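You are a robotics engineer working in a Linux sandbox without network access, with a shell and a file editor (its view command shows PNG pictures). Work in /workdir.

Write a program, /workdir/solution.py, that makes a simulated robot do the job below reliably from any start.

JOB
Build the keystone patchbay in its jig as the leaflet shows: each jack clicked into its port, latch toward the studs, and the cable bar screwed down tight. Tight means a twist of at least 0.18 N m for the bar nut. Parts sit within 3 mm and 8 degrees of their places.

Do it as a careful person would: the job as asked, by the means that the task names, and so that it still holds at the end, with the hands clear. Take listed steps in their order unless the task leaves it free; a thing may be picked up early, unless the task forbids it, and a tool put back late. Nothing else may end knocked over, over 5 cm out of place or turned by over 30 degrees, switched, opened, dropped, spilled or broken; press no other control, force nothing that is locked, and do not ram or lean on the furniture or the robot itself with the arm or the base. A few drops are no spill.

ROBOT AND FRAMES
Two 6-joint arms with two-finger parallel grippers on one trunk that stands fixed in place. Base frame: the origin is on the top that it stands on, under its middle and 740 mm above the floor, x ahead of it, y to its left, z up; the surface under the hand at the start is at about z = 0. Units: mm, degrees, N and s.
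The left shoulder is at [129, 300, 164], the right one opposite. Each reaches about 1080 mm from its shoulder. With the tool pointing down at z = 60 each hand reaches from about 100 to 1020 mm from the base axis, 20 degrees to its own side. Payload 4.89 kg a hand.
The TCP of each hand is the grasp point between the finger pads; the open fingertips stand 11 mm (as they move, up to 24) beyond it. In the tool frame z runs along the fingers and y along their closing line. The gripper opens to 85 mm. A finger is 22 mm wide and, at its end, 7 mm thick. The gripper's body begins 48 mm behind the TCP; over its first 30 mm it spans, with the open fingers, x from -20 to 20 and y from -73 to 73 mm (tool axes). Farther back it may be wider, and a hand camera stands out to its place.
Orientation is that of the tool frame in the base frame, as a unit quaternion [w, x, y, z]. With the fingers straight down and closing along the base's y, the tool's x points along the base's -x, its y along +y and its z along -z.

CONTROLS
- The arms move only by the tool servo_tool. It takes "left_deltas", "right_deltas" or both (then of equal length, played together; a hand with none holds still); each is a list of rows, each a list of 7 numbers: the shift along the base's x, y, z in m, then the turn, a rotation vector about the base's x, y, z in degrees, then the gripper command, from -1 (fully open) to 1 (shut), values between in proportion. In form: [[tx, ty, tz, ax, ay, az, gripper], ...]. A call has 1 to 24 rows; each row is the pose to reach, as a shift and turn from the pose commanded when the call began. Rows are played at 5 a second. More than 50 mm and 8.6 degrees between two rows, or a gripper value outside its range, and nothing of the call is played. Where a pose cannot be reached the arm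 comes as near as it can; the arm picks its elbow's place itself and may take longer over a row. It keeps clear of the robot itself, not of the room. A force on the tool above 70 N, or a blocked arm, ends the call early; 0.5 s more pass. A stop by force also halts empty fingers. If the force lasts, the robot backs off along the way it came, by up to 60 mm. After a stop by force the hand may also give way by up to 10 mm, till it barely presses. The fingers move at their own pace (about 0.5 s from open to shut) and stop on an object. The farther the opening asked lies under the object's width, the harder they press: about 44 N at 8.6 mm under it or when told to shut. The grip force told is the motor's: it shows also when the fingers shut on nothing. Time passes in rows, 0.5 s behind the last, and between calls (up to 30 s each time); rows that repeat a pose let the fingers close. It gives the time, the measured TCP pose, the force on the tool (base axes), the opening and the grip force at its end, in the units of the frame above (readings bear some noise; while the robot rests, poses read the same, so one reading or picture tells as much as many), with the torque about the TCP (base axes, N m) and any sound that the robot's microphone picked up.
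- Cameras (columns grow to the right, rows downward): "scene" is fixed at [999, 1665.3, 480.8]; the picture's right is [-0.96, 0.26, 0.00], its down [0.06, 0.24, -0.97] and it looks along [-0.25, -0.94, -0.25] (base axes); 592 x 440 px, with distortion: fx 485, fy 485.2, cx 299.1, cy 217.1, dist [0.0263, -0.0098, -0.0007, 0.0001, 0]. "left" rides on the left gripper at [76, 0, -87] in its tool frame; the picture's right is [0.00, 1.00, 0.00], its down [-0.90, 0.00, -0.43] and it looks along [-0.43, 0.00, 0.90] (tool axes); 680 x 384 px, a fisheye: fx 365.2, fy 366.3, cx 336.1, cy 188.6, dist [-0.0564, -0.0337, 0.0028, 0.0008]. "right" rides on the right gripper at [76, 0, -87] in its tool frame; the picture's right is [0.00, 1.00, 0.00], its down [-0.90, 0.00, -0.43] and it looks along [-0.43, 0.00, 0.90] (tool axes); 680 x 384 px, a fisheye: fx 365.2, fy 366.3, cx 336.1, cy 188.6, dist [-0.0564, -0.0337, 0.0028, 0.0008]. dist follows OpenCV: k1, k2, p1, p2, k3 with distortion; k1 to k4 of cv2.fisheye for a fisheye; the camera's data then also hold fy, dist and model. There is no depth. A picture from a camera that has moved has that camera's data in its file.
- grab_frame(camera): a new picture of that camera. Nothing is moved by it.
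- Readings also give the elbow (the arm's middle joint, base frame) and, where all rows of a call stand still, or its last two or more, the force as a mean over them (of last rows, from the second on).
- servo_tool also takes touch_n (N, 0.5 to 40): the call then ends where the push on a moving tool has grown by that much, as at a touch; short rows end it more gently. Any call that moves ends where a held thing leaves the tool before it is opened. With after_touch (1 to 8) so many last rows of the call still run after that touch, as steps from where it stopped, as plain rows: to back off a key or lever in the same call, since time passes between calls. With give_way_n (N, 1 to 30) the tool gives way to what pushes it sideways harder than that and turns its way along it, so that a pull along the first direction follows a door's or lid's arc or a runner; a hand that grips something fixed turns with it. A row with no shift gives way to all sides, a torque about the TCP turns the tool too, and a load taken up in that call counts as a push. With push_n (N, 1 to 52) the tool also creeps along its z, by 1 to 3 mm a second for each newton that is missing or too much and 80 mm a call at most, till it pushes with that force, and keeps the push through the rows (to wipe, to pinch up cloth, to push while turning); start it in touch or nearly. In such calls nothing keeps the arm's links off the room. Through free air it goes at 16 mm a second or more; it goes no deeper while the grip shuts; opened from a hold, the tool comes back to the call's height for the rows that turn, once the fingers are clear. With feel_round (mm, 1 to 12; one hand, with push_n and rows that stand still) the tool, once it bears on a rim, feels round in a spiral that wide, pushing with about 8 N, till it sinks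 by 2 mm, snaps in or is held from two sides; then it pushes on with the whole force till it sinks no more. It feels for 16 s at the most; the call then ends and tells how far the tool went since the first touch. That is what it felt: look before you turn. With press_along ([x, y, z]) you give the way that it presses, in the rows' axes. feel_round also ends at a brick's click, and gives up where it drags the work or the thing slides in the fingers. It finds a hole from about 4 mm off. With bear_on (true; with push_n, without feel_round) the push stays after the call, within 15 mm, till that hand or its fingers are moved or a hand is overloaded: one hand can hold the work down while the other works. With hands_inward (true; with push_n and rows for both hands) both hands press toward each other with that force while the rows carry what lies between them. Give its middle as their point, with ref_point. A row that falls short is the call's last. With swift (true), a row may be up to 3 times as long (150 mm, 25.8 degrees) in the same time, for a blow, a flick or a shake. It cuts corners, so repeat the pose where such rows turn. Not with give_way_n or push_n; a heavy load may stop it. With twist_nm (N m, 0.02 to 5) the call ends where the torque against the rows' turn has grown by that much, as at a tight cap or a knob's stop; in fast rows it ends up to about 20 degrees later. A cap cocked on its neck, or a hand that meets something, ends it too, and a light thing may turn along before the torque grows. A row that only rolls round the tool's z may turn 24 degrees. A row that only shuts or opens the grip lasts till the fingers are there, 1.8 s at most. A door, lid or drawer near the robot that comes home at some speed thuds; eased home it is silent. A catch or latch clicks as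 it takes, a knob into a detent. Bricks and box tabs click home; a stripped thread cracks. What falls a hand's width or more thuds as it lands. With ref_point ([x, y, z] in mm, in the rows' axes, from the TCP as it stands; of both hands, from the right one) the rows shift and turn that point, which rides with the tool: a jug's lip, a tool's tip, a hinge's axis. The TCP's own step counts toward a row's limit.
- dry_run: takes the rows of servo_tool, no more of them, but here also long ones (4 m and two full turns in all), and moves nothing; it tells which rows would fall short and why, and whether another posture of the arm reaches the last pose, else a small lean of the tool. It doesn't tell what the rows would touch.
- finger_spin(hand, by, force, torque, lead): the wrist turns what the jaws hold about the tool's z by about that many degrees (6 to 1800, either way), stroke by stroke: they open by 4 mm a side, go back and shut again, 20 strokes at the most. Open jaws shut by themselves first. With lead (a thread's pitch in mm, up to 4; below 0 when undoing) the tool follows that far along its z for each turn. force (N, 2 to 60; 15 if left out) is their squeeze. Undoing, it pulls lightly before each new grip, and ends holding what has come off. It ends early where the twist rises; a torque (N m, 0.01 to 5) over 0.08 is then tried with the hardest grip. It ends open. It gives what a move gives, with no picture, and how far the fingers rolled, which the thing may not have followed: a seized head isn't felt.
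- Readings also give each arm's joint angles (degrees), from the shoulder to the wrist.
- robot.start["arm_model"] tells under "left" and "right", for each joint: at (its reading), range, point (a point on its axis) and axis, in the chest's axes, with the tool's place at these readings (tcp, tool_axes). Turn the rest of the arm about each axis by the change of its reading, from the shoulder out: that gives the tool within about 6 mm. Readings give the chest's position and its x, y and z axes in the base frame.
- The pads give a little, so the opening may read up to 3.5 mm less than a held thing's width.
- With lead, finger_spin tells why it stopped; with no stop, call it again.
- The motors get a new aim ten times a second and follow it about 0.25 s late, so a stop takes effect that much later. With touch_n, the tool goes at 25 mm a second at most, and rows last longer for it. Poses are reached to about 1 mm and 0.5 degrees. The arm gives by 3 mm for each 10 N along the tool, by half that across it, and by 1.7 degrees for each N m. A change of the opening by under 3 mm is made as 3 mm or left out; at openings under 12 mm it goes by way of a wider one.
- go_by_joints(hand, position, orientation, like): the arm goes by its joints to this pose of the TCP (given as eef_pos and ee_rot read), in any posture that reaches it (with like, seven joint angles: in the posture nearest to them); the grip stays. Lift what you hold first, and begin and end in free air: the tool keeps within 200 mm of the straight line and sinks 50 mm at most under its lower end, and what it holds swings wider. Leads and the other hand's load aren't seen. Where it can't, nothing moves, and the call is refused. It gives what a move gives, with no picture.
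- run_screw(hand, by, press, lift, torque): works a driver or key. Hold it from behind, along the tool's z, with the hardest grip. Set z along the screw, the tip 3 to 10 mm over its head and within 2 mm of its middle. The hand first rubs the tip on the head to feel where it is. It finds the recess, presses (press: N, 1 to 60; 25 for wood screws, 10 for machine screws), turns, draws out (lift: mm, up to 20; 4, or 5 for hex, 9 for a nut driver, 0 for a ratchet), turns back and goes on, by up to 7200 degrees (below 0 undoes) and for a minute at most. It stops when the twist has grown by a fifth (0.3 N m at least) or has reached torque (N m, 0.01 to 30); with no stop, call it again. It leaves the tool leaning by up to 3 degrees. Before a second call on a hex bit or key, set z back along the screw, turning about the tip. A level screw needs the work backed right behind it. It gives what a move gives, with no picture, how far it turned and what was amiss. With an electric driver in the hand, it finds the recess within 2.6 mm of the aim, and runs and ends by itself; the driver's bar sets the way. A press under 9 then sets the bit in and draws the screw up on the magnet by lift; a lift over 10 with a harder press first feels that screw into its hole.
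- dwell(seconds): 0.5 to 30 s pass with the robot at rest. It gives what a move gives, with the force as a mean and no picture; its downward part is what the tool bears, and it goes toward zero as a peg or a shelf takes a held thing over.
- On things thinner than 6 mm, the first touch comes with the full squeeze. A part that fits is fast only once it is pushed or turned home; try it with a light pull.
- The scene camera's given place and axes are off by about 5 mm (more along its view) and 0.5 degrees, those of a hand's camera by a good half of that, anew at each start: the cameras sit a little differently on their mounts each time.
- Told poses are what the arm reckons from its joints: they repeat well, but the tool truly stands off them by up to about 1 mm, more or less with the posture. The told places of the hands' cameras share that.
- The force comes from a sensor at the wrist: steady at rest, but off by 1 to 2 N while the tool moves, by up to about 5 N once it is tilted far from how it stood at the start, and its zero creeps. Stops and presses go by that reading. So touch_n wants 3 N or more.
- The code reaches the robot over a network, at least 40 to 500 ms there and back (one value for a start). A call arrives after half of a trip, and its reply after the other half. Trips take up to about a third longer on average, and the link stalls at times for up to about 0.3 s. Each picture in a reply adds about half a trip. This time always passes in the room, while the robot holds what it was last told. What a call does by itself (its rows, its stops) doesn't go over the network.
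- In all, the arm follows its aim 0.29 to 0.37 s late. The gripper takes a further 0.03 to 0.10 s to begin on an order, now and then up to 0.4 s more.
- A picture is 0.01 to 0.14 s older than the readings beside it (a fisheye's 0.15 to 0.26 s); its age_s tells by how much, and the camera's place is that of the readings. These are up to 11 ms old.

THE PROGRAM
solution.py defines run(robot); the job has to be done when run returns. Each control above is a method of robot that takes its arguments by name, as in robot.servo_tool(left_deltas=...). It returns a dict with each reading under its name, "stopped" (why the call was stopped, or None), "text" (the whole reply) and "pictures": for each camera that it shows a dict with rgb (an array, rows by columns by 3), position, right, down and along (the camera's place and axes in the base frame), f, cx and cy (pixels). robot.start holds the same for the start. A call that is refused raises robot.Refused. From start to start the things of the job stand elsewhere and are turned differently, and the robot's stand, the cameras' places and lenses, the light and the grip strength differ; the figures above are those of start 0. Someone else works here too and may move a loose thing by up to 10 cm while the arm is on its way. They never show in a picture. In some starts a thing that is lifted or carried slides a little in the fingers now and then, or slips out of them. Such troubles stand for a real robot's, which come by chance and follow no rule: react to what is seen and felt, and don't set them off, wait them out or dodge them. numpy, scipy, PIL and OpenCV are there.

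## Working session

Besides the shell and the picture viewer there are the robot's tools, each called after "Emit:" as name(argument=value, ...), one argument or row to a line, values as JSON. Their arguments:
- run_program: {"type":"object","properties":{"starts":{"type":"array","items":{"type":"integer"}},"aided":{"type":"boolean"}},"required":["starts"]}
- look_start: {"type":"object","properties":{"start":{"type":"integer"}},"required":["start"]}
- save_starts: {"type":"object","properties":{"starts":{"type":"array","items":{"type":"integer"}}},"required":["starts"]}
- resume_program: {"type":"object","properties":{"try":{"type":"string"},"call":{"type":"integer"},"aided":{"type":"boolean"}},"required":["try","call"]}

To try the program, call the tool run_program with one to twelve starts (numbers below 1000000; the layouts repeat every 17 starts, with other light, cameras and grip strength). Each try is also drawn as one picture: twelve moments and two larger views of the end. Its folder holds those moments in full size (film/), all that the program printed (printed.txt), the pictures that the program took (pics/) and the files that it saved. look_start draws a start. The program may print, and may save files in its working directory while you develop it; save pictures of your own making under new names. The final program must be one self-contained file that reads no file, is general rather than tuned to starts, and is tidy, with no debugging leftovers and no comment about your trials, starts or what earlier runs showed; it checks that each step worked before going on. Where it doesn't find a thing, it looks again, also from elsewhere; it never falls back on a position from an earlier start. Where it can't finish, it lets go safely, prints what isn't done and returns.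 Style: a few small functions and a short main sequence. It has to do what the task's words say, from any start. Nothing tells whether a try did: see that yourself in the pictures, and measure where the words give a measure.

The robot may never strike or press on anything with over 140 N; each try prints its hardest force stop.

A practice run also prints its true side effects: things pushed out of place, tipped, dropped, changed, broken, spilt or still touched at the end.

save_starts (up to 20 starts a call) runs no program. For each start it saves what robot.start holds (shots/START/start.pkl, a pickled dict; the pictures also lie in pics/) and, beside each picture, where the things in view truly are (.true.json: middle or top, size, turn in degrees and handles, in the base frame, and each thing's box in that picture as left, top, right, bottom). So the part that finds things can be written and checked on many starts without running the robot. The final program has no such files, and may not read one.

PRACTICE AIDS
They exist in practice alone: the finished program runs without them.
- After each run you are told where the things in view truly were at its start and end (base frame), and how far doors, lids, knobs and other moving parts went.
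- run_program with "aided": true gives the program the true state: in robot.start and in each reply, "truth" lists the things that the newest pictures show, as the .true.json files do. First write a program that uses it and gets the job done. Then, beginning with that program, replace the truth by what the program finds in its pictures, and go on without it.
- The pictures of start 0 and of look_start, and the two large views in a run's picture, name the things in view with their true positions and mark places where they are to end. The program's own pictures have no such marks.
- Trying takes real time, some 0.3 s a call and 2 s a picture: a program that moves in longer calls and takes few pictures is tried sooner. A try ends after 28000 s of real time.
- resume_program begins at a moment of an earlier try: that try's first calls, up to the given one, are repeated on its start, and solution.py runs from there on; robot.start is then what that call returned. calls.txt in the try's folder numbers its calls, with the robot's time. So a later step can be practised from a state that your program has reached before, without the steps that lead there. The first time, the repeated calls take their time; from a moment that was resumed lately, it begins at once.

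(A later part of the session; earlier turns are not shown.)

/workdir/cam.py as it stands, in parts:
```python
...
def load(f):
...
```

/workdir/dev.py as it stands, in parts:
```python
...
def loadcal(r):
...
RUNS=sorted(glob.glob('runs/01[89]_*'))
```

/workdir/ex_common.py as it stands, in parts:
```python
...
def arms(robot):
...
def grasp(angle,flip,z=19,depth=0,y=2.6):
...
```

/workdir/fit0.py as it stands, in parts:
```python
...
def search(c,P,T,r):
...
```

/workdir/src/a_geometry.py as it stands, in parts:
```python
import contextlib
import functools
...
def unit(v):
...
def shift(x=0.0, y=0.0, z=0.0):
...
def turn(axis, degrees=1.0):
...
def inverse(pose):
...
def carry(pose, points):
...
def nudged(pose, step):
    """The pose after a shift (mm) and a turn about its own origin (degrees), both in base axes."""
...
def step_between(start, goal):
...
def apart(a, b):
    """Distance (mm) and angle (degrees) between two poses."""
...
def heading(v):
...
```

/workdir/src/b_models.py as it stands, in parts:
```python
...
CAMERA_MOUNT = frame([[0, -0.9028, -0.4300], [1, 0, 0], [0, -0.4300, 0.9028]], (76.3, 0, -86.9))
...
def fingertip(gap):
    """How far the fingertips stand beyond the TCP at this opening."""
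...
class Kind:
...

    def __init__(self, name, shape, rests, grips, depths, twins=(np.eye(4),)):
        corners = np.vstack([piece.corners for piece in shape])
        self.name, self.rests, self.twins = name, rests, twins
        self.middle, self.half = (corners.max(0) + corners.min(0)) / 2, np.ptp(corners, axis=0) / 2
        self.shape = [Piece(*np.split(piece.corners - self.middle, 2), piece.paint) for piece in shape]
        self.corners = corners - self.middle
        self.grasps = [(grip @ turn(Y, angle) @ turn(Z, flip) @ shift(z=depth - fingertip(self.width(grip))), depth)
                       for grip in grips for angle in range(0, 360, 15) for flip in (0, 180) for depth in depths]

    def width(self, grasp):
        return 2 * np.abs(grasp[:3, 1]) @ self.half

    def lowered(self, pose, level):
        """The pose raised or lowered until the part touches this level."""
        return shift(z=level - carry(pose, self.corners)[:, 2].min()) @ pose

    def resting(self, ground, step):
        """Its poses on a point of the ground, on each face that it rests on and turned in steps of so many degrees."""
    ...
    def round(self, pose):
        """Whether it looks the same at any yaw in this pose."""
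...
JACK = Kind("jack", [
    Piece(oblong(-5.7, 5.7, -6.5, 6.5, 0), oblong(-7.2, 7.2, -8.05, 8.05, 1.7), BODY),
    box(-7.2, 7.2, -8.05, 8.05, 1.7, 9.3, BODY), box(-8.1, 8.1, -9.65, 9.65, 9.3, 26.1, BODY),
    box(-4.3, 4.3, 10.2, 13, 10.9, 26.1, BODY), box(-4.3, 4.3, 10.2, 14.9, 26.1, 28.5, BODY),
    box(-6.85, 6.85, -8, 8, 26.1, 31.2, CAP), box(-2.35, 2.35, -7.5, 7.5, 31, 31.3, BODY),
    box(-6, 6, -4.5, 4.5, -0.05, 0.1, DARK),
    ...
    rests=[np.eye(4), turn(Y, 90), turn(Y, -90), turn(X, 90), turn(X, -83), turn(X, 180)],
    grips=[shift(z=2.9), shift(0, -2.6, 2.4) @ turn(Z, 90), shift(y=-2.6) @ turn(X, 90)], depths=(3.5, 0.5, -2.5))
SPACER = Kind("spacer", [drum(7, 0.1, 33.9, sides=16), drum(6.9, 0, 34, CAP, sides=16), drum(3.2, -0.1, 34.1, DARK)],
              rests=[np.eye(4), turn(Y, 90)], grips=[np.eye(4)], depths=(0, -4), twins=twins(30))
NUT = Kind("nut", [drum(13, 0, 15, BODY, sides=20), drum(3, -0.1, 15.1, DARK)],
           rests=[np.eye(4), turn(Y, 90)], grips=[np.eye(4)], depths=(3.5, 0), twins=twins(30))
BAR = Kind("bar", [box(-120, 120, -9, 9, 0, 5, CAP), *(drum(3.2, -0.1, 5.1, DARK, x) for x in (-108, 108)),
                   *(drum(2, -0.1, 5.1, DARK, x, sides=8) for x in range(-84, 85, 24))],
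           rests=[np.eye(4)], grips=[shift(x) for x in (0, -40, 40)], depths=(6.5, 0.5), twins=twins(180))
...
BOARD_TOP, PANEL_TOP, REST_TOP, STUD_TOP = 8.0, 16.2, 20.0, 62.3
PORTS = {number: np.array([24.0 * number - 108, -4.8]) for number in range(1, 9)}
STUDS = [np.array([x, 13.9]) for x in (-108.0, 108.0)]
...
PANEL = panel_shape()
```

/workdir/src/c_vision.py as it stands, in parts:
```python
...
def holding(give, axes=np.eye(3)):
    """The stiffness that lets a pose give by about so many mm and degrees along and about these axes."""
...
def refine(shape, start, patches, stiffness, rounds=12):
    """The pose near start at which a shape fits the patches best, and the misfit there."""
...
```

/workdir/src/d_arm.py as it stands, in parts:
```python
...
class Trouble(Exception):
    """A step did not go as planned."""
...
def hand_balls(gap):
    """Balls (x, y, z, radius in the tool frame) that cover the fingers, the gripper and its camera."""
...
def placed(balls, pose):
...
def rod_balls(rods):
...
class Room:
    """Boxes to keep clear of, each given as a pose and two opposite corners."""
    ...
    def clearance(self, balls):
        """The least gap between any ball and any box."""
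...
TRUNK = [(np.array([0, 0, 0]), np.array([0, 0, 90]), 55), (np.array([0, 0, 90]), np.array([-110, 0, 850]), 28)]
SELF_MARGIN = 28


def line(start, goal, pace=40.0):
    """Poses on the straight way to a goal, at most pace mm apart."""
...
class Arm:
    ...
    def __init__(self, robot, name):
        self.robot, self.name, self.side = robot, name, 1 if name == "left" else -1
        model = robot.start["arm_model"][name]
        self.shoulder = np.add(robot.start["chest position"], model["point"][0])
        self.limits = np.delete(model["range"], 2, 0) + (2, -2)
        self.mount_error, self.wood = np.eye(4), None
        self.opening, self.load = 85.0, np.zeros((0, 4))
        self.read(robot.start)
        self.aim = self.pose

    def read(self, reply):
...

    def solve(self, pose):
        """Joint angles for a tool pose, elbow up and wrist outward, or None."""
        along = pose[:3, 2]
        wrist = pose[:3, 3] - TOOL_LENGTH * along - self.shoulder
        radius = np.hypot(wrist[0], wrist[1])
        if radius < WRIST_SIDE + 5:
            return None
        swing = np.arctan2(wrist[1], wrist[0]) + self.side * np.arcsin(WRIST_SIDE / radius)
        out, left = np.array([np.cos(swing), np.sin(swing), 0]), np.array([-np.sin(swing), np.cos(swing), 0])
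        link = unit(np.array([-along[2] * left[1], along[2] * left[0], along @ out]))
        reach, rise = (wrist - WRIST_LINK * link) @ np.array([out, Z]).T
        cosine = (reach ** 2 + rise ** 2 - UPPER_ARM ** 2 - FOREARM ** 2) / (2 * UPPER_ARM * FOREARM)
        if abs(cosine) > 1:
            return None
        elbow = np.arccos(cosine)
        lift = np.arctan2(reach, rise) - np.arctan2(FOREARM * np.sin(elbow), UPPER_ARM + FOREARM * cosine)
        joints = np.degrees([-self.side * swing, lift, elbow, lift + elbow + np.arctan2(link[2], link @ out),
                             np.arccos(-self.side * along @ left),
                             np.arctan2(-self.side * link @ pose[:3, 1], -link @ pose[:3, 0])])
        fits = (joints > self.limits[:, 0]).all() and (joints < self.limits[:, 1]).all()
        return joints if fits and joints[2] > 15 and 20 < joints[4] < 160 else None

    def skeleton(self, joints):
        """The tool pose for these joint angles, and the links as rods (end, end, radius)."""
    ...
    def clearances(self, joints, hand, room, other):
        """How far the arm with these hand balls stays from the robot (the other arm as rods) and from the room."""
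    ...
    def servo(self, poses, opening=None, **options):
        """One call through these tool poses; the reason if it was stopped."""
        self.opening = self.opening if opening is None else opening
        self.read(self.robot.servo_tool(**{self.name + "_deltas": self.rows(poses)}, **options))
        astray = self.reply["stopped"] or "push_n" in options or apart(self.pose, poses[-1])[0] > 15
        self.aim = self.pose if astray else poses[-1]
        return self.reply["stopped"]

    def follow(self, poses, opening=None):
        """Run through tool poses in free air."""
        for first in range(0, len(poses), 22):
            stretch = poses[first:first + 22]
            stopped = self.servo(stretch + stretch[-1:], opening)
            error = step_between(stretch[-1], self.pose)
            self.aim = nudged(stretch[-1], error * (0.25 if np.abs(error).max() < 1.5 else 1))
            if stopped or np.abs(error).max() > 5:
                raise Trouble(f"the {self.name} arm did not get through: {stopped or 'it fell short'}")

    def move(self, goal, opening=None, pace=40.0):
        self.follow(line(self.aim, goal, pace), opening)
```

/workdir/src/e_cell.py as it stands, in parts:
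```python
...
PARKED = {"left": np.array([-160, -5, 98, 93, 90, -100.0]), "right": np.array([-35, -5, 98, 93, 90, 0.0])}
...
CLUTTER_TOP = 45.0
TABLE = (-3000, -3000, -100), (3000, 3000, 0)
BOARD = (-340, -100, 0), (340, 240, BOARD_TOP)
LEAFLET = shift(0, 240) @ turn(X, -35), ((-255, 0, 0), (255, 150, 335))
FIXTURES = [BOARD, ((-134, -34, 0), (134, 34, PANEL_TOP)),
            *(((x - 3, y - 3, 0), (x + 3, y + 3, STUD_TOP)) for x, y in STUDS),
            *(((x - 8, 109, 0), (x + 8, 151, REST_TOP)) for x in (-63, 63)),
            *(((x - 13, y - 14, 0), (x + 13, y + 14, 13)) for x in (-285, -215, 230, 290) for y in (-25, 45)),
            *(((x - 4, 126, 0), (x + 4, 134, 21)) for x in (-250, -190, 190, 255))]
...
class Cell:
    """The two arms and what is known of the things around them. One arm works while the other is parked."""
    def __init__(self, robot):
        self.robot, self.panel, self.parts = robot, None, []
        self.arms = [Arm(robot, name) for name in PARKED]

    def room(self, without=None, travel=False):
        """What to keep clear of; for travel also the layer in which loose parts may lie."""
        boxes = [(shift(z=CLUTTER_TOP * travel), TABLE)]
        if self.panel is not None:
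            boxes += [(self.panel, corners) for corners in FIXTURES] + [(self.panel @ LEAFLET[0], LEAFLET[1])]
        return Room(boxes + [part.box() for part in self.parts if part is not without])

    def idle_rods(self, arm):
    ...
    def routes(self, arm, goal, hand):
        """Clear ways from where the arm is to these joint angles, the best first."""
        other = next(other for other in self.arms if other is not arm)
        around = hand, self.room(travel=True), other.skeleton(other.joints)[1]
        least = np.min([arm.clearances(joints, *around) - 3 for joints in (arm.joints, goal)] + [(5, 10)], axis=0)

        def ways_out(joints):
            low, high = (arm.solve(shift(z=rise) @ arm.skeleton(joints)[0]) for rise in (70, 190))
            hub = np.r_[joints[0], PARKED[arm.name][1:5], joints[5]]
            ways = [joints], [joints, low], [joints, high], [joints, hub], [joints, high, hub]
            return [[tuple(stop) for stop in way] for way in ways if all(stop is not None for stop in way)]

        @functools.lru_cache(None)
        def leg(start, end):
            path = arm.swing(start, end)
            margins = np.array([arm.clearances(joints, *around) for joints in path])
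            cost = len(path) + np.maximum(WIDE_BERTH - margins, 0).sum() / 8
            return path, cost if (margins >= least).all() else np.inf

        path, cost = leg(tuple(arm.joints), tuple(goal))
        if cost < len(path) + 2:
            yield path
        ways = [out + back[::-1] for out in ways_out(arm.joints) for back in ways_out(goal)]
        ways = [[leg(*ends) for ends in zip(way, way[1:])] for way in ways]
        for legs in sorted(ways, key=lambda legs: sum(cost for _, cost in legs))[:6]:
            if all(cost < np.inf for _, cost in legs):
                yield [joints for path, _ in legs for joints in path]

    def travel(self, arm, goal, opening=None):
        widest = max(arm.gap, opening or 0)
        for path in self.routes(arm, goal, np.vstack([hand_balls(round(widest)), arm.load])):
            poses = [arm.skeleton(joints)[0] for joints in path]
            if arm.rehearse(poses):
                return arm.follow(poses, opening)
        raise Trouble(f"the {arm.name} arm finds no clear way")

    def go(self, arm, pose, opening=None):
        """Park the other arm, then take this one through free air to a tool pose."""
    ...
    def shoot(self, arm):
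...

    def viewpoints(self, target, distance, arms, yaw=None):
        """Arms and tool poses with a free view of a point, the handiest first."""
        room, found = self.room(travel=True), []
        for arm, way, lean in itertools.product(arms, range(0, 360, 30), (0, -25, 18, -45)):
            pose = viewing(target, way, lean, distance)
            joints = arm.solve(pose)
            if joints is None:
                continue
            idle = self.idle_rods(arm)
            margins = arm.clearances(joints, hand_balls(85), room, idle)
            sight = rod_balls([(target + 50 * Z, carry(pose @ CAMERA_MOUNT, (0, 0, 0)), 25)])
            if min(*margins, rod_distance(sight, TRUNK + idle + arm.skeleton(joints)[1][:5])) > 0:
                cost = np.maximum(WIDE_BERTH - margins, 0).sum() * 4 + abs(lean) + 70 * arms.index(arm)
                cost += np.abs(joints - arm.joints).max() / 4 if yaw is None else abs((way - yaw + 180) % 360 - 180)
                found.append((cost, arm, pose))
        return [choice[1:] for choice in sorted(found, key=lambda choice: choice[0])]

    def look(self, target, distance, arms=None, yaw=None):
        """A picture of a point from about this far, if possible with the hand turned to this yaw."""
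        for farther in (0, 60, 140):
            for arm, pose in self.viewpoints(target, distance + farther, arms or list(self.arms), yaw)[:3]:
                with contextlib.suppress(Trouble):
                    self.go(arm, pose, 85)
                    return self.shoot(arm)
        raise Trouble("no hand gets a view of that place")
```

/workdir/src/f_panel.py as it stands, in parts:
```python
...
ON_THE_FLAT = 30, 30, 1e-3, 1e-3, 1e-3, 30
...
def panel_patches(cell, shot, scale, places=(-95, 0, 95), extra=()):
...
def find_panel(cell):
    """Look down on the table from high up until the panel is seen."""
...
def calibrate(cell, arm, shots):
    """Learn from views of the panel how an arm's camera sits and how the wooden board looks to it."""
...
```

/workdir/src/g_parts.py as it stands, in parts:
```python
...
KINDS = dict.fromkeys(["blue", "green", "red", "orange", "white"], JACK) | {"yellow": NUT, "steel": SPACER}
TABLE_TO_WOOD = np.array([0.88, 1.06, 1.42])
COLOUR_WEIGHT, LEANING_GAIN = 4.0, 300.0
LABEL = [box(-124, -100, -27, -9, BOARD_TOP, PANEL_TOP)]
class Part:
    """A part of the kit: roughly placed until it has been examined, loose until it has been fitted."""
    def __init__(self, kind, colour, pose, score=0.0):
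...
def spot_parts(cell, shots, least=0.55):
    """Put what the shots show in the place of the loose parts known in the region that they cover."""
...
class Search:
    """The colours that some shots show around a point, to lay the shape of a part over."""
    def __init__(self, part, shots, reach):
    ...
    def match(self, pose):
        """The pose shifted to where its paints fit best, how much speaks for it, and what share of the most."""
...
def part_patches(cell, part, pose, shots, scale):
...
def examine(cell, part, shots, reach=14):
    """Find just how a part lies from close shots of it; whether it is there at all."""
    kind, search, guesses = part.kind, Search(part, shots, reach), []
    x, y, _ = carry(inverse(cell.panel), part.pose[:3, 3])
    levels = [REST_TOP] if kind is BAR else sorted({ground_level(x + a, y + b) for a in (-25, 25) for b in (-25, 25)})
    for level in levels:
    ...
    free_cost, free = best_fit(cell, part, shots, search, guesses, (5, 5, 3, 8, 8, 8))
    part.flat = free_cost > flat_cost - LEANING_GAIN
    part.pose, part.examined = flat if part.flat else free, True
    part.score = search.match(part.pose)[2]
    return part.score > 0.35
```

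```bash
cd /workdir; python3 - <<'E'
s=open('src/a_geometry.py').read()
s=s.replace("import contextlib","import collections\nimport contextlib")
open('src/a_geometry.py','w').write(s)

s=open('src/b_models.py').read()
s=s.replace('''        self.grasps = [(grip @ turn(Y, angle) @ turn(Z, flip) @ shift(z=depth - fingertip(self.width(grip))), depth)
                       for grip in grips for angle in range(0, 360, 15) for flip in (0, 180) for depth in depths]
''','''        self.grasps = [(grip @ turn(Y, angle) @ turn(Z, flip) @ shift(z=depth - fingertip(self.width(grip))),
                        2 * order + depths[0] - depth) for order, grip in enumerate(grips)
                       for angle in range(0, 360, 15) for flip in (0, 180) for depth in depths]
''')
s=s.replace('''    def lowered(''','''    def balls(self):
        """A row of balls that covers it."""
        end = np.eye(3)[self.half.argmax()] * self.half.max() * 0.8
        return rod_balls([(-end, end, np.hypot(*np.sort(self.half)[:2]))])

    def lowered(''')
open('src/b_models.py','w').write(s)

s=open('src/d_arm.py').read()
s=s.replace('''        self.opening, self.load = 85.0, np.zeros((0, 4))
        self.read(robot.start)
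        self.aim = self.pose
''','''        self.opening, self.part, self.grasp = 85.0, None, None
        self.read(robot.start)
        self.aim, self.tare = self.pose, self.force
''')
s=s.replace('''    def solve(self, pose):''','''    def held(self):
        """The pose of the part in the hand."""
        return self.pose @ inverse(self.grasp)

    def balls(self, gap):
        """Balls in the tool frame that cover the hand and what it holds."""
        load = [placed(self.part.kind.balls(), inverse(self.grasp))] if self.part else []
        return np.vstack([hand_balls(round(gap)), *load])

    def solve(self, pose):''')
s=s.replace('''        self.aim = self.pose if astray else poses[-1]
''','''        give = self.pose[:3, :3] @ (COMPLIANCE * ((self.force - self.tare) @ self.pose[:3, :3]))
        self.aim = shift(*-give) @ self.pose if astray else poses[-1]
''')
s=s.replace('''                raise Trouble(f"the {self.name} arm did not get through: {stopped or 'it fell short'}")
''','''                raise Trouble(f"the {self.name} arm did not get through: {stopped or 'it fell short'}")
        self.tare = self.force
''')
s+='''
    def lower(self, goal, touch, slow=5.0, beyond=3.0):
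        """Go down to a pose, the last mm slowly, until the hand touches; how far above the pose it ends."""
        near = shift(z=slow) @ goal
        path = line(self.aim, near, 15) if self.aim[2, 3] > near[2, 3] + 2 else []
        self.servo(path + line(path[-1] if path else self.aim, shift(z=-beyond) @ goal, 1.3), touch_n=touch)
        return self.pose[2, 3] - goal[2, 3]

    def grip(self, opening):
        """Take the load off the hand where it stands, and open or shut the fingers."""
        if np.linalg.norm(self.force - self.tare) > 3:
            self.servo([self.pose] * 2)
        self.servo([self.aim] * 3, opening)
'''
s=s.replace("SELF_MARGIN = 28","SELF_MARGIN = 28\nCOMPLIANCE = np.array([0.15, 0.15, 0.3])")
open('src/d_arm.py','w').write(s)

s=open('src/e_cell.py').read()
s=s.replace("FIXTURES = [BOARD, (","FIXTURES = [(")
s=s.replace('''    def room(self, without=None, travel=False):
        """What to keep clear of; for travel also the layer in which loose parts may lie."""
        boxes = [(shift(z=CLUTTER_TOP * travel), TABLE)]
        if self.panel is not None:
            boxes += [(self.panel, corners) for corners in FIXTURES] + [(self.panel @ LEAFLET[0], LEAFLET[1])]
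''','''    def room(self, without=None, floor=CLUTTER_TOP):
        """What to keep clear of, with the table raised or sunk to this floor."""
        boxes = [(shift(z=floor), TABLE)]
        if self.panel is not None:
            boxes += [(shift(z=min(floor, 0)) @ self.panel, BOARD), (self.panel @ LEAFLET[0], LEAFLET[1])]
            boxes += [(self.panel, corners) for corners in FIXTURES]
''')
s=s.replace("self.room(travel=True)","self.room()")
s=s.replace("self.robot, self.panel, self.parts = robot, None, []","self.robot, self.panel, self.parts, self.shunned = robot, None, [], []")
s=s.replace('''        widest = max(arm.gap, opening or 0)
        for path in self.routes(arm, goal, np.vstack([hand_balls(round(widest)), arm.load])):''','''        for path in self.routes(arm, goal, arm.balls(max(arm.gap, opening or 0))):''')
s=s.replace('''    def viewpoints(self, target, distance, arms, yaw=None):
        """Arms and tool poses with a free view of a point, the handiest first."""''','''    def viewpoints(self, target, distance, arms, yaw, unlike):
        """Arms and tool poses with a free view of a point, the handiest and most unlike some shots first."""''')
s=s.replace('''            sight = rod_balls([(target + 50 * Z, carry(pose @ CAMERA_MOUNT, (0, 0, 0)), 25)])
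''','''            eye = (pose @ CAMERA_MOUNT)[:3, 3]
            sight = rod_balls([(target + 50 * Z, eye, 25)])
''')
s=s.replace('''                found.append((cost, arm, pose))''','''                for shot in unlike:
                    cost += 400 * max(0.7 - np.linalg.norm(unit(eye - target) - unit(shot.pose[:3, 3] - target)), 0)
                found.append((cost, arm, pose))''')
s=s.replace("def look(self, target, distance, arms=None, yaw=None):","def look(self, target, distance, arms=None, yaw=None, unlike=()):").replace("arms or list(self.arms), yaw)[:3]","arms or list(self.arms), yaw, unlike)[:3]")
s+='''
    def two_looks(self, target, distance):
        first = self.look(target, distance)
        return [first, self.look(target, distance, unlike=[first])]
'''
open('src/e_cell.py','w').write(s)

s=open('src/f_panel.py').read()
s+='''

def get_bearings(cell):
    """Find the panel, and set both hand cameras true by it."""
    for arm in cell.arms:
        arm.move(shift(z=370 - arm.pose[2, 3]) @ arm.pose)
    find_panel(cell)
    for arm in list(cell.arms):
        target, facing = carry(cell.panel, (-50 * arm.side, 0, PANEL_TOP)), heading(cell.panel[:, 0])
        views = (0, 260), (90, 200), (180, 260), (270, 200)
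        calibrate(cell, arm, [cell.look(target, distance, [arm], facing + yaw) for yaw, distance in views])
'''
open('src/f_panel.py','w').write(s)

s=open('src/g_parts.py').read()
s=s.replace('''    part.flat = free_cost > flat_cost - LEANING_GAIN
    part.pose, part.examined = flat if part.flat else free, True
    part.score = search.match(part.pose)[2]
    return part.score > 0.35
''','''    pose = flat if free_cost > flat_cost - LEANING_GAIN else free
    if search.match(pose)[2] < LEAST_SHARE:
        return False
    part.pose, part.flat, part.examined = pose, pose is flat, True
    return True


def inspect(cell, part):
    """Look closely at a part and at its neighbours; whether it is there."""
    shots = cell.two_looks(part.pose[:3, 3], 300 if part.kind is BAR else 175)
    for other in cell.parts:
        if other is not part and not (other.examined or other.fitted) and apart(part.pose, other.pose)[0] < 70:
            examine(cell, other, shots)
    return examine(cell, part, shots)


def survey(cell, turned=0, least=0.55):
    """Look over the board and the table around it for the loose parts."""
    facing, shots = heading(cell.panel[:, 0]) + turned, []
    for x, yaw in ((320, 90), (320, 270), (110, 270), (110, 90), (-110, 90), (-110, 270), (-320, 270), (-320, 90)):
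        with contextlib.suppress(Trouble):
            shots.append(cell.look(carry(cell.panel, (x, 60, 16)), 380, yaw=facing + yaw))
    spot_parts(cell, shots, least)


def locate(cell, seat):
    """A loose part for a seat, examined. Looks again, near its last place and then everywhere, if it is not there."""
    for attempt in range(4):
        parts = [part for part in cell.parts if part.kind is seat.kind and part.colour == seat.colour and not part.fitted]
        goal = cell.panel @ seat.pose
        parts.sort(key=lambda part: apart(part.pose, goal)[0] - 1000 * min(part.score, 0.75))
        if parts and inspect(cell, parts[0]):
            return parts[0]
        if parts:
            cell.parts.remove(parts[0])
            spot_parts(cell, cell.two_looks(parts[0].pose[:3, 3], 380))
        else:
            survey(cell, 45 * (attempt + 1), 0.55 - 0.05 * attempt)
    raise Trouble(f"no {seat.colour} {seat.kind.name} was found")
''')
s=s.replace("COLOUR_WEIGHT, LEANING_GAIN = 4.0, 300.0","COLOUR_WEIGHT, LEANING_GAIN, LEAST_SHARE = 4.0, 300.0, 0.35")
open('src/g_parts.py','w').write(s)
E
cat > src/h_plan.py <<'E'


# ---------------------------------------------------------------- choosing holds

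HOVER, SLACK, STROKE = 55, 16, 60
TIGHTEST, EASY = np.array([-10, 1.5]), np.array([15, 8])
STAGE_SPOTS = [(x, y) for y in (72, -66, 190) for x in range(-180, 181, 45)] + [(-172, 15), (172, 15)]
Seat = collections.namedtuple("Seat", "name kind colour pose entry fit")
Move = collections.namedtuple("Move", "arm grasp start end final")


def free_spots(cell, part, goal):
    """Points on the board where a part may be set down, the best first."""
    room, found = cell.room(part, floor=-100), []
    for x, y in STAGE_SPOTS:
        spot = carry(cell.panel, (x, y, BOARD_TOP))
        space = room.clearance(np.array([[*spot + 5 * Z, 0]]))
        if space > 30:
            way = np.linalg.norm(spot - goal[:3, 3]) + np.linalg.norm(spot - part.pose[:3, 3]) / 2
            found.append((way - 5 * min(space, 40), spot))
    return [spot for _, spot in sorted(found, key=lambda choice: choice[0])]


def awkwardness(cell, arm, tools, width, room):
    """What it costs that an arm comes near things at these tool poses; infinite if it cannot take them."""
    solutions = [arm.solve(tool) for tool in tools]
    if any(joints is None for joints in solutions) or np.ptp(solutions, axis=0).max() > 150:
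        return np.inf
    hand, idle = np.vstack([hand_balls(round(width)), hand_balls(round(width) + SLACK)]), cell.idle_rods(arm)
    margins = np.min([arm.clearances(joints, hand, room, idle) for joints in solutions], axis=0)
    if (margins < TIGHTEST).any():
        return np.inf
    failures = sum(other is arm and max(apart(tools[0], tool)) < 10 for other, tool in cell.shunned)
    return np.maximum(EASY - margins, 0) @ (0.5, 1.5) + 40 * failures


def plan(cell, part, seat):
    """The next move of a part: to its seat, or to a place from where it can be gripped for that."""
    kind, goal = part.kind, cell.panel @ seat.pose
    room, ground = cell.room(part, floor=-5), Room([(np.eye(4), TABLE), (cell.panel, BOARD)])
    places = {"start": part.pose, "seat": goal}
    holds = list(itertools.product(cell.arms, range(len(kind.grasps))))

    @functools.lru_cache(None)
    def effort(hold, place):
        """The cost of a hold at a place, and the part's pose there that suits it best."""
        arm, (grasp, cost) = hold[0], kind.grasps[hold[1]]
        best, width = (np.inf, None), kind.width(grasp)
        for pose in (places[place] @ twin for twin in kind.twins):
            tool = pose @ grasp
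            lean, skew = np.degrees([np.arccos(min(-tool[2, 2], 1)), np.arcsin(min(abs(tool[2, 1]), 1))])
            if lean > 62 or skew > 35 or place == "seat" and (lean > 1 or abs(grasp[1, 1]) < 0.9):
                continue
            if ground.clearance(placed(hand_balls(round(width)), tool)) > TIGHTEST[1]:
                tools = [tool, shift(z=max(HOVER, (place == "seat") * (seat.entry + 15))) @ tool]
                tools += [tool @ turn(Z, roll) for roll in (-STROKE, STROKE) if place == "seat" and kind is NUT]
                total = cost + lean / 15 + skew / 3 + awkwardness(cell, arm, tools, width, room)
                best = min(best, (total, pose), key=lambda choice: choice[0])
        return best

    @functools.lru_cache(None)
    def onward(hold, moves, stages):
        """The cost of getting to the seat in so many moves, beginning with this hold, and where this move ends."""
        if moves == 1:
            return effort(hold, "seat")[0], "seat"
        return min(((cost + effort(hold, stage)[0] + 12 * (then[0] is not hold[0]), stage)
                    for cost, stage, then in regrips(moves - 1, stages)), default=(np.inf, None))

    @functools.lru_cache(None)
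    def regrips(moves, stages):
        useful = [hold for hold in holds if onward(hold, moves, stages)[0] < np.inf]
        ways = [(onward(hold, moves, stages)[0] + effort(hold, stage)[0] + stage[0] / 2, stage, hold)
                for stage in stages for hold in useful]
        return [way for way in ways if way[0] < np.inf]

    for rank, spot in enumerate(free_spots(cell, part, goal) if kind is not BAR else []):
        for rest, poses in enumerate(kind.resting(spot, 30)):
            places.update({(rank, rest, yaw): pose for yaw, pose in enumerate(poses) if rest < kind.safe_rests})
    usable = [hold for hold in holds if effort(hold, "start")[0] < np.inf]
    for moves, spots in [(1, 0)] * part.flat + [(2, 8), (2, 99), (3, 6), (3, 14)]:
        stages = frozenset(place for place in places if place not in ("start", "seat") and place[0] < spots)
        ways = [(effort(hold, "start")[0] + onward(hold, moves, stages)[0] + 6 * cell.arms.index(hold[0]), hold)
                for hold in usable]
        cost, hold = min(ways, key=lambda way: way[0], default=(np.inf, None))
        if cost < np.inf:
            end = onward(hold, moves, stages)[1]
            return Move(hold[0], kind.grasps[hold[1]][0], effort(hold, "start")[1], effort(hold, end)[1], moves == 1)
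    raise Trouble(f"no hand can get hold of the {part.colour} {kind.name}")
E
python3 - <<'E'
s=open('/workdir/src/b_models.py').read()
s=s.replace("def __init__(self, name, shape, rests, grips, depths, twins=(np.eye(4),)):","def __init__(self, name, shape, rests, grips, depths, safe_rests=1, twins=(np.eye(4),)):")
s=s.replace("self.name, self.rests, self.twins = name, rests, twins","self.name, self.rests, self.safe_rests, self.twins = name, rests, safe_rests, twins")
s=s.replace("turn(X, 90)], depths=(3.5, 0.5, -2.5))","turn(X, 90)], depths=(3.5, 0.5, -2.5),\n    safe_rests=3)")
open('/workdir/src/b_models.py','w').write(s)
E
cat > src/i_skills.py <<'E'


# ---------------------------------------------------------------- handling

def check_grip(arm):
    if abs(arm.gap + 1 - arm.part.kind.width(arm.grasp)) > 3.5:
        raise Trouble(f"the {arm.part.colour} {arm.part.kind.name} is not in the fingers as it should be")


def seen_at(cell, part, pose, shot, give, axes=np.eye(3)):
    """The pose near a given one at which a shot shows a part, as far as it may give along these axes."""
    if part.kind.round(pose):
        give = (*give[:5], 1e-3)
    for scale in (1, 2.4):
        pose, _ = refine(part.kind.shape, pose, part_patches(cell, part, pose, [shot], scale), holding(give, axes))
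    return pose


def pick(cell, part, move):
    """Grip a part after a last look at it, see how it sits in the fingers, and lift it."""
    arm, width = move.arm, part.kind.width(move.grasp)
    cell.go(arm, shift(z=HOVER) @ move.start @ move.grasp, width + SLACK)
    shot = cell.shoot(arm)
    part.pose = seen_at(cell, part, move.start, shot, ON_THE_FLAT)
    if Search(part, [shot], 3).match(part.pose)[2] < 0.25 or max(apart(part.pose, move.start) / np.array([4, 8])) > 1:
        raise Trouble(f"the {part.colour} {part.kind.name} is no longer where it was")
    tool = part.pose @ move.grasp
    arm.move(shift(z=HOVER - 20) @ tool)
    if arm.lower(tool, touch=6, slow=6, beyond=0) > 2.5:
        raise Trouble(f"the fingers met something on the way to the {part.colour} {part.kind.name}")
    arm.grip(0)
    arm.part, arm.grasp = part, move.grasp
    check_grip(arm)
    pose = shift(z=part.pose[2, 3] - arm.held()[2, 3]) @ arm.held()
    if move.final:
        pose = seen_at(cell, part, pose, cell.shoot(arm), (3, 3, 1e-3, 1e-3, 1e-3, 1), arm.pose[:3, :3])
    arm.grasp = inverse(pose) @ arm.pose
    cell.parts.remove(part)
    arm.move(shift(z=HOVER + 10) @ arm.aim, pace=20)
    check_grip(arm)


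def let_go(cell, arm, rise=HOVER):
    """Open the fingers and draw the hand up and away."""
    if arm.part:
        arm.part.pose, arm.part.examined, arm.part.score = arm.held(), False, 2
        cell.parts += [arm.part] * (arm.part not in cell.parts)
    arm.part = None
    arm.grip(min(max(arm.opening, arm.gap + SLACK - 2), 85))
    arm.move(shift(z=rise) @ arm.aim, pace=20)


def set_down(cell, arm, place):
    tool = place @ arm.grasp
    cell.go(arm, shift(z=HOVER) @ tool)
    check_grip(arm)
    arm.move(shift(z=20) @ tool)
    arm.lower(tool, touch=4, beyond=5)
    let_go(cell, arm)


def bring_over(cell, arm, seat, place):
    """Carry the part over its seat and line it up by a picture from there; the pose that it is to have."""
    part = arm.part
    cell.go(arm, shift(z=max(HOVER, seat.entry + 15)) @ place @ arm.grasp)
    check_grip(arm)
    shot = cell.shoot(arm)
    slide = step_between(np.eye(4), arm.grasp @ inverse(arm.pose) @ seen_at(cell, part, arm.held(), shot, (3, 3, 1e-3, 1e-3, 1e-3, 1), arm.pose[:3, :3]))
    print("   slide", slide.round(1))
    scene = [(other.kind.shape, other.pose) for other in cell.parts if other.fitted] + [(part.kind.shape, arm.held())]
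    panel, _ = refine(PANEL, cell.panel, panel_patches(cell, shot, 1.6, extra=scene), holding(PANEL_PLAY))
    print("   panel", step_between(cell.panel, panel).round(1))
    place = panel @ inverse(cell.panel) @ place
    for rise in (10, 4):
        arm.move(shift(z=seat.entry + rise) @ place @ arm.grasp, pace=20)
    return place


def click_in(cell, arm, seat, place):
    """Push a jack into its port until it snaps."""
    tool = place @ arm.grasp
    arm.lower(shift(z=seat.entry) @ tool, touch=5)
    for way in ({"push_n": 25}, {"push_n": 35, "feel_round": 3}, {"push_n": 50}):
        arm.servo([arm.aim] * 6, **way)
        if "snap" in arm.reply["text"] and arm.pose[2, 3] - tool[2, 3] < 3:
            return
    raise Trouble("the jack did not click in")


def slide_on(cell, arm, seat, place):
    """Lower a part over its studs, and feel for them if it lands on their tips."""
    tool = place @ arm.grasp
    for _ in range(3):
        if arm.lower(shift(z=seat.entry) @ tool, touch=7, beyond=6) < -3 or arm.pose[2, 3] < tool[2, 3] + seat.entry - 3:
            if arm.lower(tool, touch=10) < 2.5:
                return
        arm.servo([arm.aim] * 3, push_n=10, feel_round=3)
        tool[:2, 3] = arm.pose[:2, 3]
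    raise Trouble(f"the {seat.kind.name} did not go down over the stud")


def screw_down(cell, arm, seat, place):
    """Start a nut on its stud, run it down stroke by stroke and tighten it."""
    def rolled(roll, sunk=0.0):
        return nudged(place, np.array([0, 0, height - sunk, 0, 0, -roll])) @ arm.grasp

    height, rolls = seat.entry, np.linspace(-STROKE, STROKE, 7)
    arm.follow([rolled(roll, -4) for roll in np.linspace(0, -STROKE, 9)])
    height += arm.lower(rolled(-STROKE), touch=4) - 1.5
    width = NUT.width(arm.grasp)
    for stroke in range(MOST_STROKES):
        path = [rolled(roll, (roll + STROKE) / 360 * PITCH) for roll in rolls[1:]]
        if arm.servo(path, twist_nm=0.2):
            break
        height -= 2 * STROKE / 360 * PITCH
        arm.grip(width + 10)
        arm.servo([rolled(roll) for roll in rolls[-2::-1]])
        arm.grip(width - 5)
        check_grip(arm)
    print("   strokes", stroke, height)
    for _ in range(3):
        arm.read(cell.robot.finger_spin(hand=arm.name, by=180, force=20, torque=TIGHT, lead=PITCH))
        arm.aim, arm.opening = arm.pose, arm.gap
        if "rose to the torque" in arm.reply["text"]:
            return
    raise Trouble("the nut did not get tight")
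E
sed -i 's/^# -* handling/&\n\nPANEL_PLAY = 1.5, 1.5, 1e-3, 1e-3, 1e-3, 0.3\nPITCH, MOST_STROKES, TIGHT = 1.0, 26, 0.35\n/' src/i_skills.py
cat > src/j_job.py <<'E'


# ---------------------------------------------------------------- the job

def seats():
    """The leaflet's steps in their order. A seat's entry is how far above it the part first engages."""
    for colour, port in (("blue", 1), ("blue", 2), ("orange", 3), ("orange", 7), ("green", 4), ("green", 8),
                         ("red", 6), ("white", 5)):
        pose = shift(*PORTS[port], BOARD_TOP) @ shift(*JACK.middle)
        yield Seat(f"the {colour} jack in port {port}", JACK, colour, pose, PANEL_TOP - BOARD_TOP, click_in)
    for number, stud in enumerate(STUDS, 1):
        yield Seat(f"the spacer on stud {number}", SPACER, "steel", shift(*stud, 34), STUD_TOP - 17, slide_on)
    yield Seat("the cable bar on the spacers", BAR, "white", shift(0, STUDS[0][1], 53.5), STUD_TOP - 51, slide_on)
    for number, stud in enumerate(STUDS, 1):
        yield Seat(f"the nut on stud {number}", NUT, "yellow", shift(*stud, 63.5), STUD_TOP - 56, screw_down)


def recover(cell, move):
    """After a trouble: put back what the hand still holds, and get the hand clear."""
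    arm = cell.arms[0]
    with contextlib.suppress(Trouble):
        if arm.part and arm.gap > 5:
            arm.move(shift(z=HOVER) @ arm.pose, pace=10)
            set_down(cell, arm, move.start)
            return
    with contextlib.suppress(Trouble):
        let_go(cell, arm)


def install(cell, seat):
    """Bring a part to a seat and fit it there, with new tries after troubles."""
    troubles = 0
    for _ in range(16):
        move = None
        try:
            part = locate(cell, seat)
            move = plan(cell, part, seat)
            pick(cell, part, move)
            if not move.final:
                set_down(cell, move.arm, move.end)
                continue
            seat.fit(cell, move.arm, seat, bring_over(cell, move.arm, seat, move.end))
            let_go(cell, move.arm, max(HOVER, seat.entry + 15))
            part.pose, part.fitted, part.examined = move.end, True, True
            return True
        except Trouble as trouble:
            print(f"Trying again, since {trouble}.")
            recover(cell, move)
            troubles += 1
            if troubles > 3:
                break
    return False


def run(robot):
    cell, to_do = Cell(robot), list(seats())
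    get_bearings(cell)
    cell.parts.append(Part(BAR, "white", cell.panel @ shift(0, 130, REST_TOP + BAR.half[2])))
    survey(cell)
    while to_do and install(cell, to_do[0]):
        print(f"Done: {to_do.pop(0).name}.")
    cell.travel(cell.arms[0], PARKED[cell.arms[0].name], 85)
    if to_do:
        print("Not done: " + ", ".join(seat.name for seat in to_do) + ".")
E
cat > t_plan.py <<'E'
from dev import *
import sys
R={**pickle.load(open('res0.pkl','rb')),**pickle.load(open('res1.pkl','rb'))}
for r in RUNS[int(sys.argv[1])::2]:
    cell,P,T,S=loadcal(r); out=[]; tt=[]
    if r==RUNS[0]: print('tool vs fk',np.abs([step_between(s.tool,s.arm.skeleton(dict(s.joints)[s.arm.name])[0]) for s in S.values()]).max(0))
    for (rr,i),v in R.items():
        if rr==r:
            p=Part(KINDS[v[0]],v[0],v[1],1); p.examined=True; p.flat=v[6]; cell.parts.append(p)
    b=Part(BAR,'white',cell.panel@shift(0,130,22.5)); b.examined=b.flat=True; cell.parts.append(b)
    for seat in seats():
        ps=[p for p in cell.parts if p.kind is seat.kind and p.colour==seat.colour and not p.fitted]
        if not ps: continue
        p=min(ps,key=lambda p:apart(p.pose,cell.panel@seat.pose)[0]); txt=''
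        for k in range(5):
            t0=time.time()
            try: m=plan(cell,p,seat)
            except Trouble as e: txt+='FAIL'; break
            tt.append(time.time()-t0); cell.arms.sort(key=lambda a:a is not m.arm)
            lean=lambda P:round(np.degrees(np.arccos(min(1,-(P@m.grasp)[2,2]))))
            txt+=m.arm.name[0].upper()+('' if m.final else f'{lean(m.start)}/{lean(m.end)}'); p.pose=m.end; p.flat=True
            if m.final: p.fitted=True; break
        out.append(txt)
    print(r[-2:],' '.join(out),'t',round(sum(tt)),round(max(tt)))
E
export OMP_NUM_THREADS=1; (python3 t_plan.py 0 & python3 t_plan.py 1; wait)
```

```text
tool vs fk [1.11 0.55 1.23 0.17 0.13 0.15]Traceback (most recent call last):
  File "/workdir/t_plan.py", line 17, in <module>
    try: m=plan(cell,p,seat)
           ~~~~^^^^^^^^^^^^^
  File "<string>", line 1081, in plan
TypeError: can't multiply sequence by non-int of type 'numpy.bool'
Traceback (most recent call last):
  File "/workdir/t_plan.py", line 17, in <module>
    try: m=plan(cell,p,seat)
           ~~~~^^^^^^^^^^^^^
  File "<string>", line 1081, in plan
TypeError: can't multiply sequence by non-int of type 'numpy.bool'
```

```bash
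cd /workdir; sed -i 's/for moves, spots in \[(1, 0)\] \* part.flat + \[(2, 8), (2, 99), (3, 6), (3, 14)\]:/for moves, spots in ((1, 0), (2, 8), (2, 99), (3, 6), (3, 14))[0 if part.flat else 1:]:/' src/h_plan.py
export OMP_NUM_THREADS=1; (python3 t_plan.py 0 & python3 t_plan.py 1; wait)
```

```text
Still running in the background as job /tmp/bash_jobs.1000/c3a722dc1c8c (pid 3907).
```

```bash
cat /tmp/bash_jobs.1000/c3a722dc1c8c/stdout; cat /tmp/bash_jobs.1000/c3a722dc1c8c/stderr | tail -5; top -bn1 | head -12
```

```text
top - 22:28:26 up  3:40,  0 users,  load average: 2.00, 1.75, 1.16
Tasks: 84 total, 3 running, 81 sleep, 0 d-sleep, 0 stopped, 0 zombie
%Cpu(s): 97.6 us,  2.4 sy,  0.0 ni,  0.0 id,  0.0 wa,  0.0 hi,  0.0 si,  0.0 st 
MiB Mem :   3984.7 total,   2701.3 free,   1102.1 used,    404.2 buff/cache     
MiB Swap:      0.0 total,      0.0 free,      0.0 used.   2882.6 avail Mem 

  PID USER      PR  NI    VIRT    RES    SHR S  %CPU  %MEM     TIME+ COMMAND
 3911 agent     20   0  758224 447388  47420 R  99.2  11.0   9:51.51 python3.13
 3912 agent     20   0  739148 428672  47504 R  99.2  10.5   9:51.14 python3.13
    1 root      10 -10   65480  13444  10076 S   0.0   0.3   0:40.05 process_a+
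    2 root      20   0       0      0      0 S   0.0   0.0   0:00.00 kthreadd
    3 root      20   0       0      0      0 S   0.0   0.0   0:00.00 pool_work+
```

```bash
cd /workdir; kill -- -$(cat /tmp/bash_jobs.1000/c3a722dc1c8c/pid); cat > t_prof.py <<'E'
from dev import *
import cProfile,pstats
R={**pickle.load(open('res0.pkl','rb')),**pickle.load(open('res1.pkl','rb'))}
r=RUNS[0]; cell,P,T,S=loadcal(r)
for (rr,i),v in R.items():
    if rr==r:
        p=Part(KINDS[v[0]],v[0],v[1],1); p.examined=True; p.flat=v[6]; cell.parts.append(p)
seat=next(seats()); p=[p for p in cell.parts if p.colour=='blue'][0]
cProfile.run('m=plan(cell,p,seat)','/tmp/prof'); pstats.Stats('/tmp/prof').sort_stats('cumtime').print_stats(14)
E
OMP_NUM_THREADS=1 timeout 300 python3 t_prof.py | cut -c1-130 | tail -22
```

```text
         16169070 function calls (15949283 primitive calls) in 34.132 seconds

   Ordered by: cumulative time
   List reduced from 133 to 14 due to restriction <14>

   ncalls  tottime  percall  cumtime  percall filename:lineno(function)
        1    0.000    0.000   34.132   34.132 {built-in method builtins.exec}
        1    0.000    0.000   34.131   34.131 <string>:1(<module>)
        1    0.002    0.002   34.131   34.131 <string>:1038(plan)
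 3660/204    0.004    0.000   33.826    0.166 <string>:1062(onward)
   108936    0.975    0.000   33.366    0.000 <string>:1045(effort)
    19362    0.323    0.000   30.385    0.002 <string>:1025(awkwardness)
297485/81155    0.234    0.000   28.201    0.000 {built-in method builtins.min}
      4/3    0.091    0.023   28.110    9.370 <string>:1070(regrips)
   892869    0.456    0.000   28.023    0.000 <string>:1067(<genexpr>)
    29602    0.215    0.000   26.627    0.001 <string>:502(clearances)
    53985    3.253    0.000   11.679    0.000 <string>:397(clearance)
   993158   10.780    0.000   10.780    0.000 {method 'reduce' of 'numpy.ufunc' objects}
   118408    3.501    0.000    7.820    0.000 <string>:381(rod_distance)
    68786    0.035    0.000    5.627    0.000 {method 'max' of 'numpy.ndarray' objects}
```

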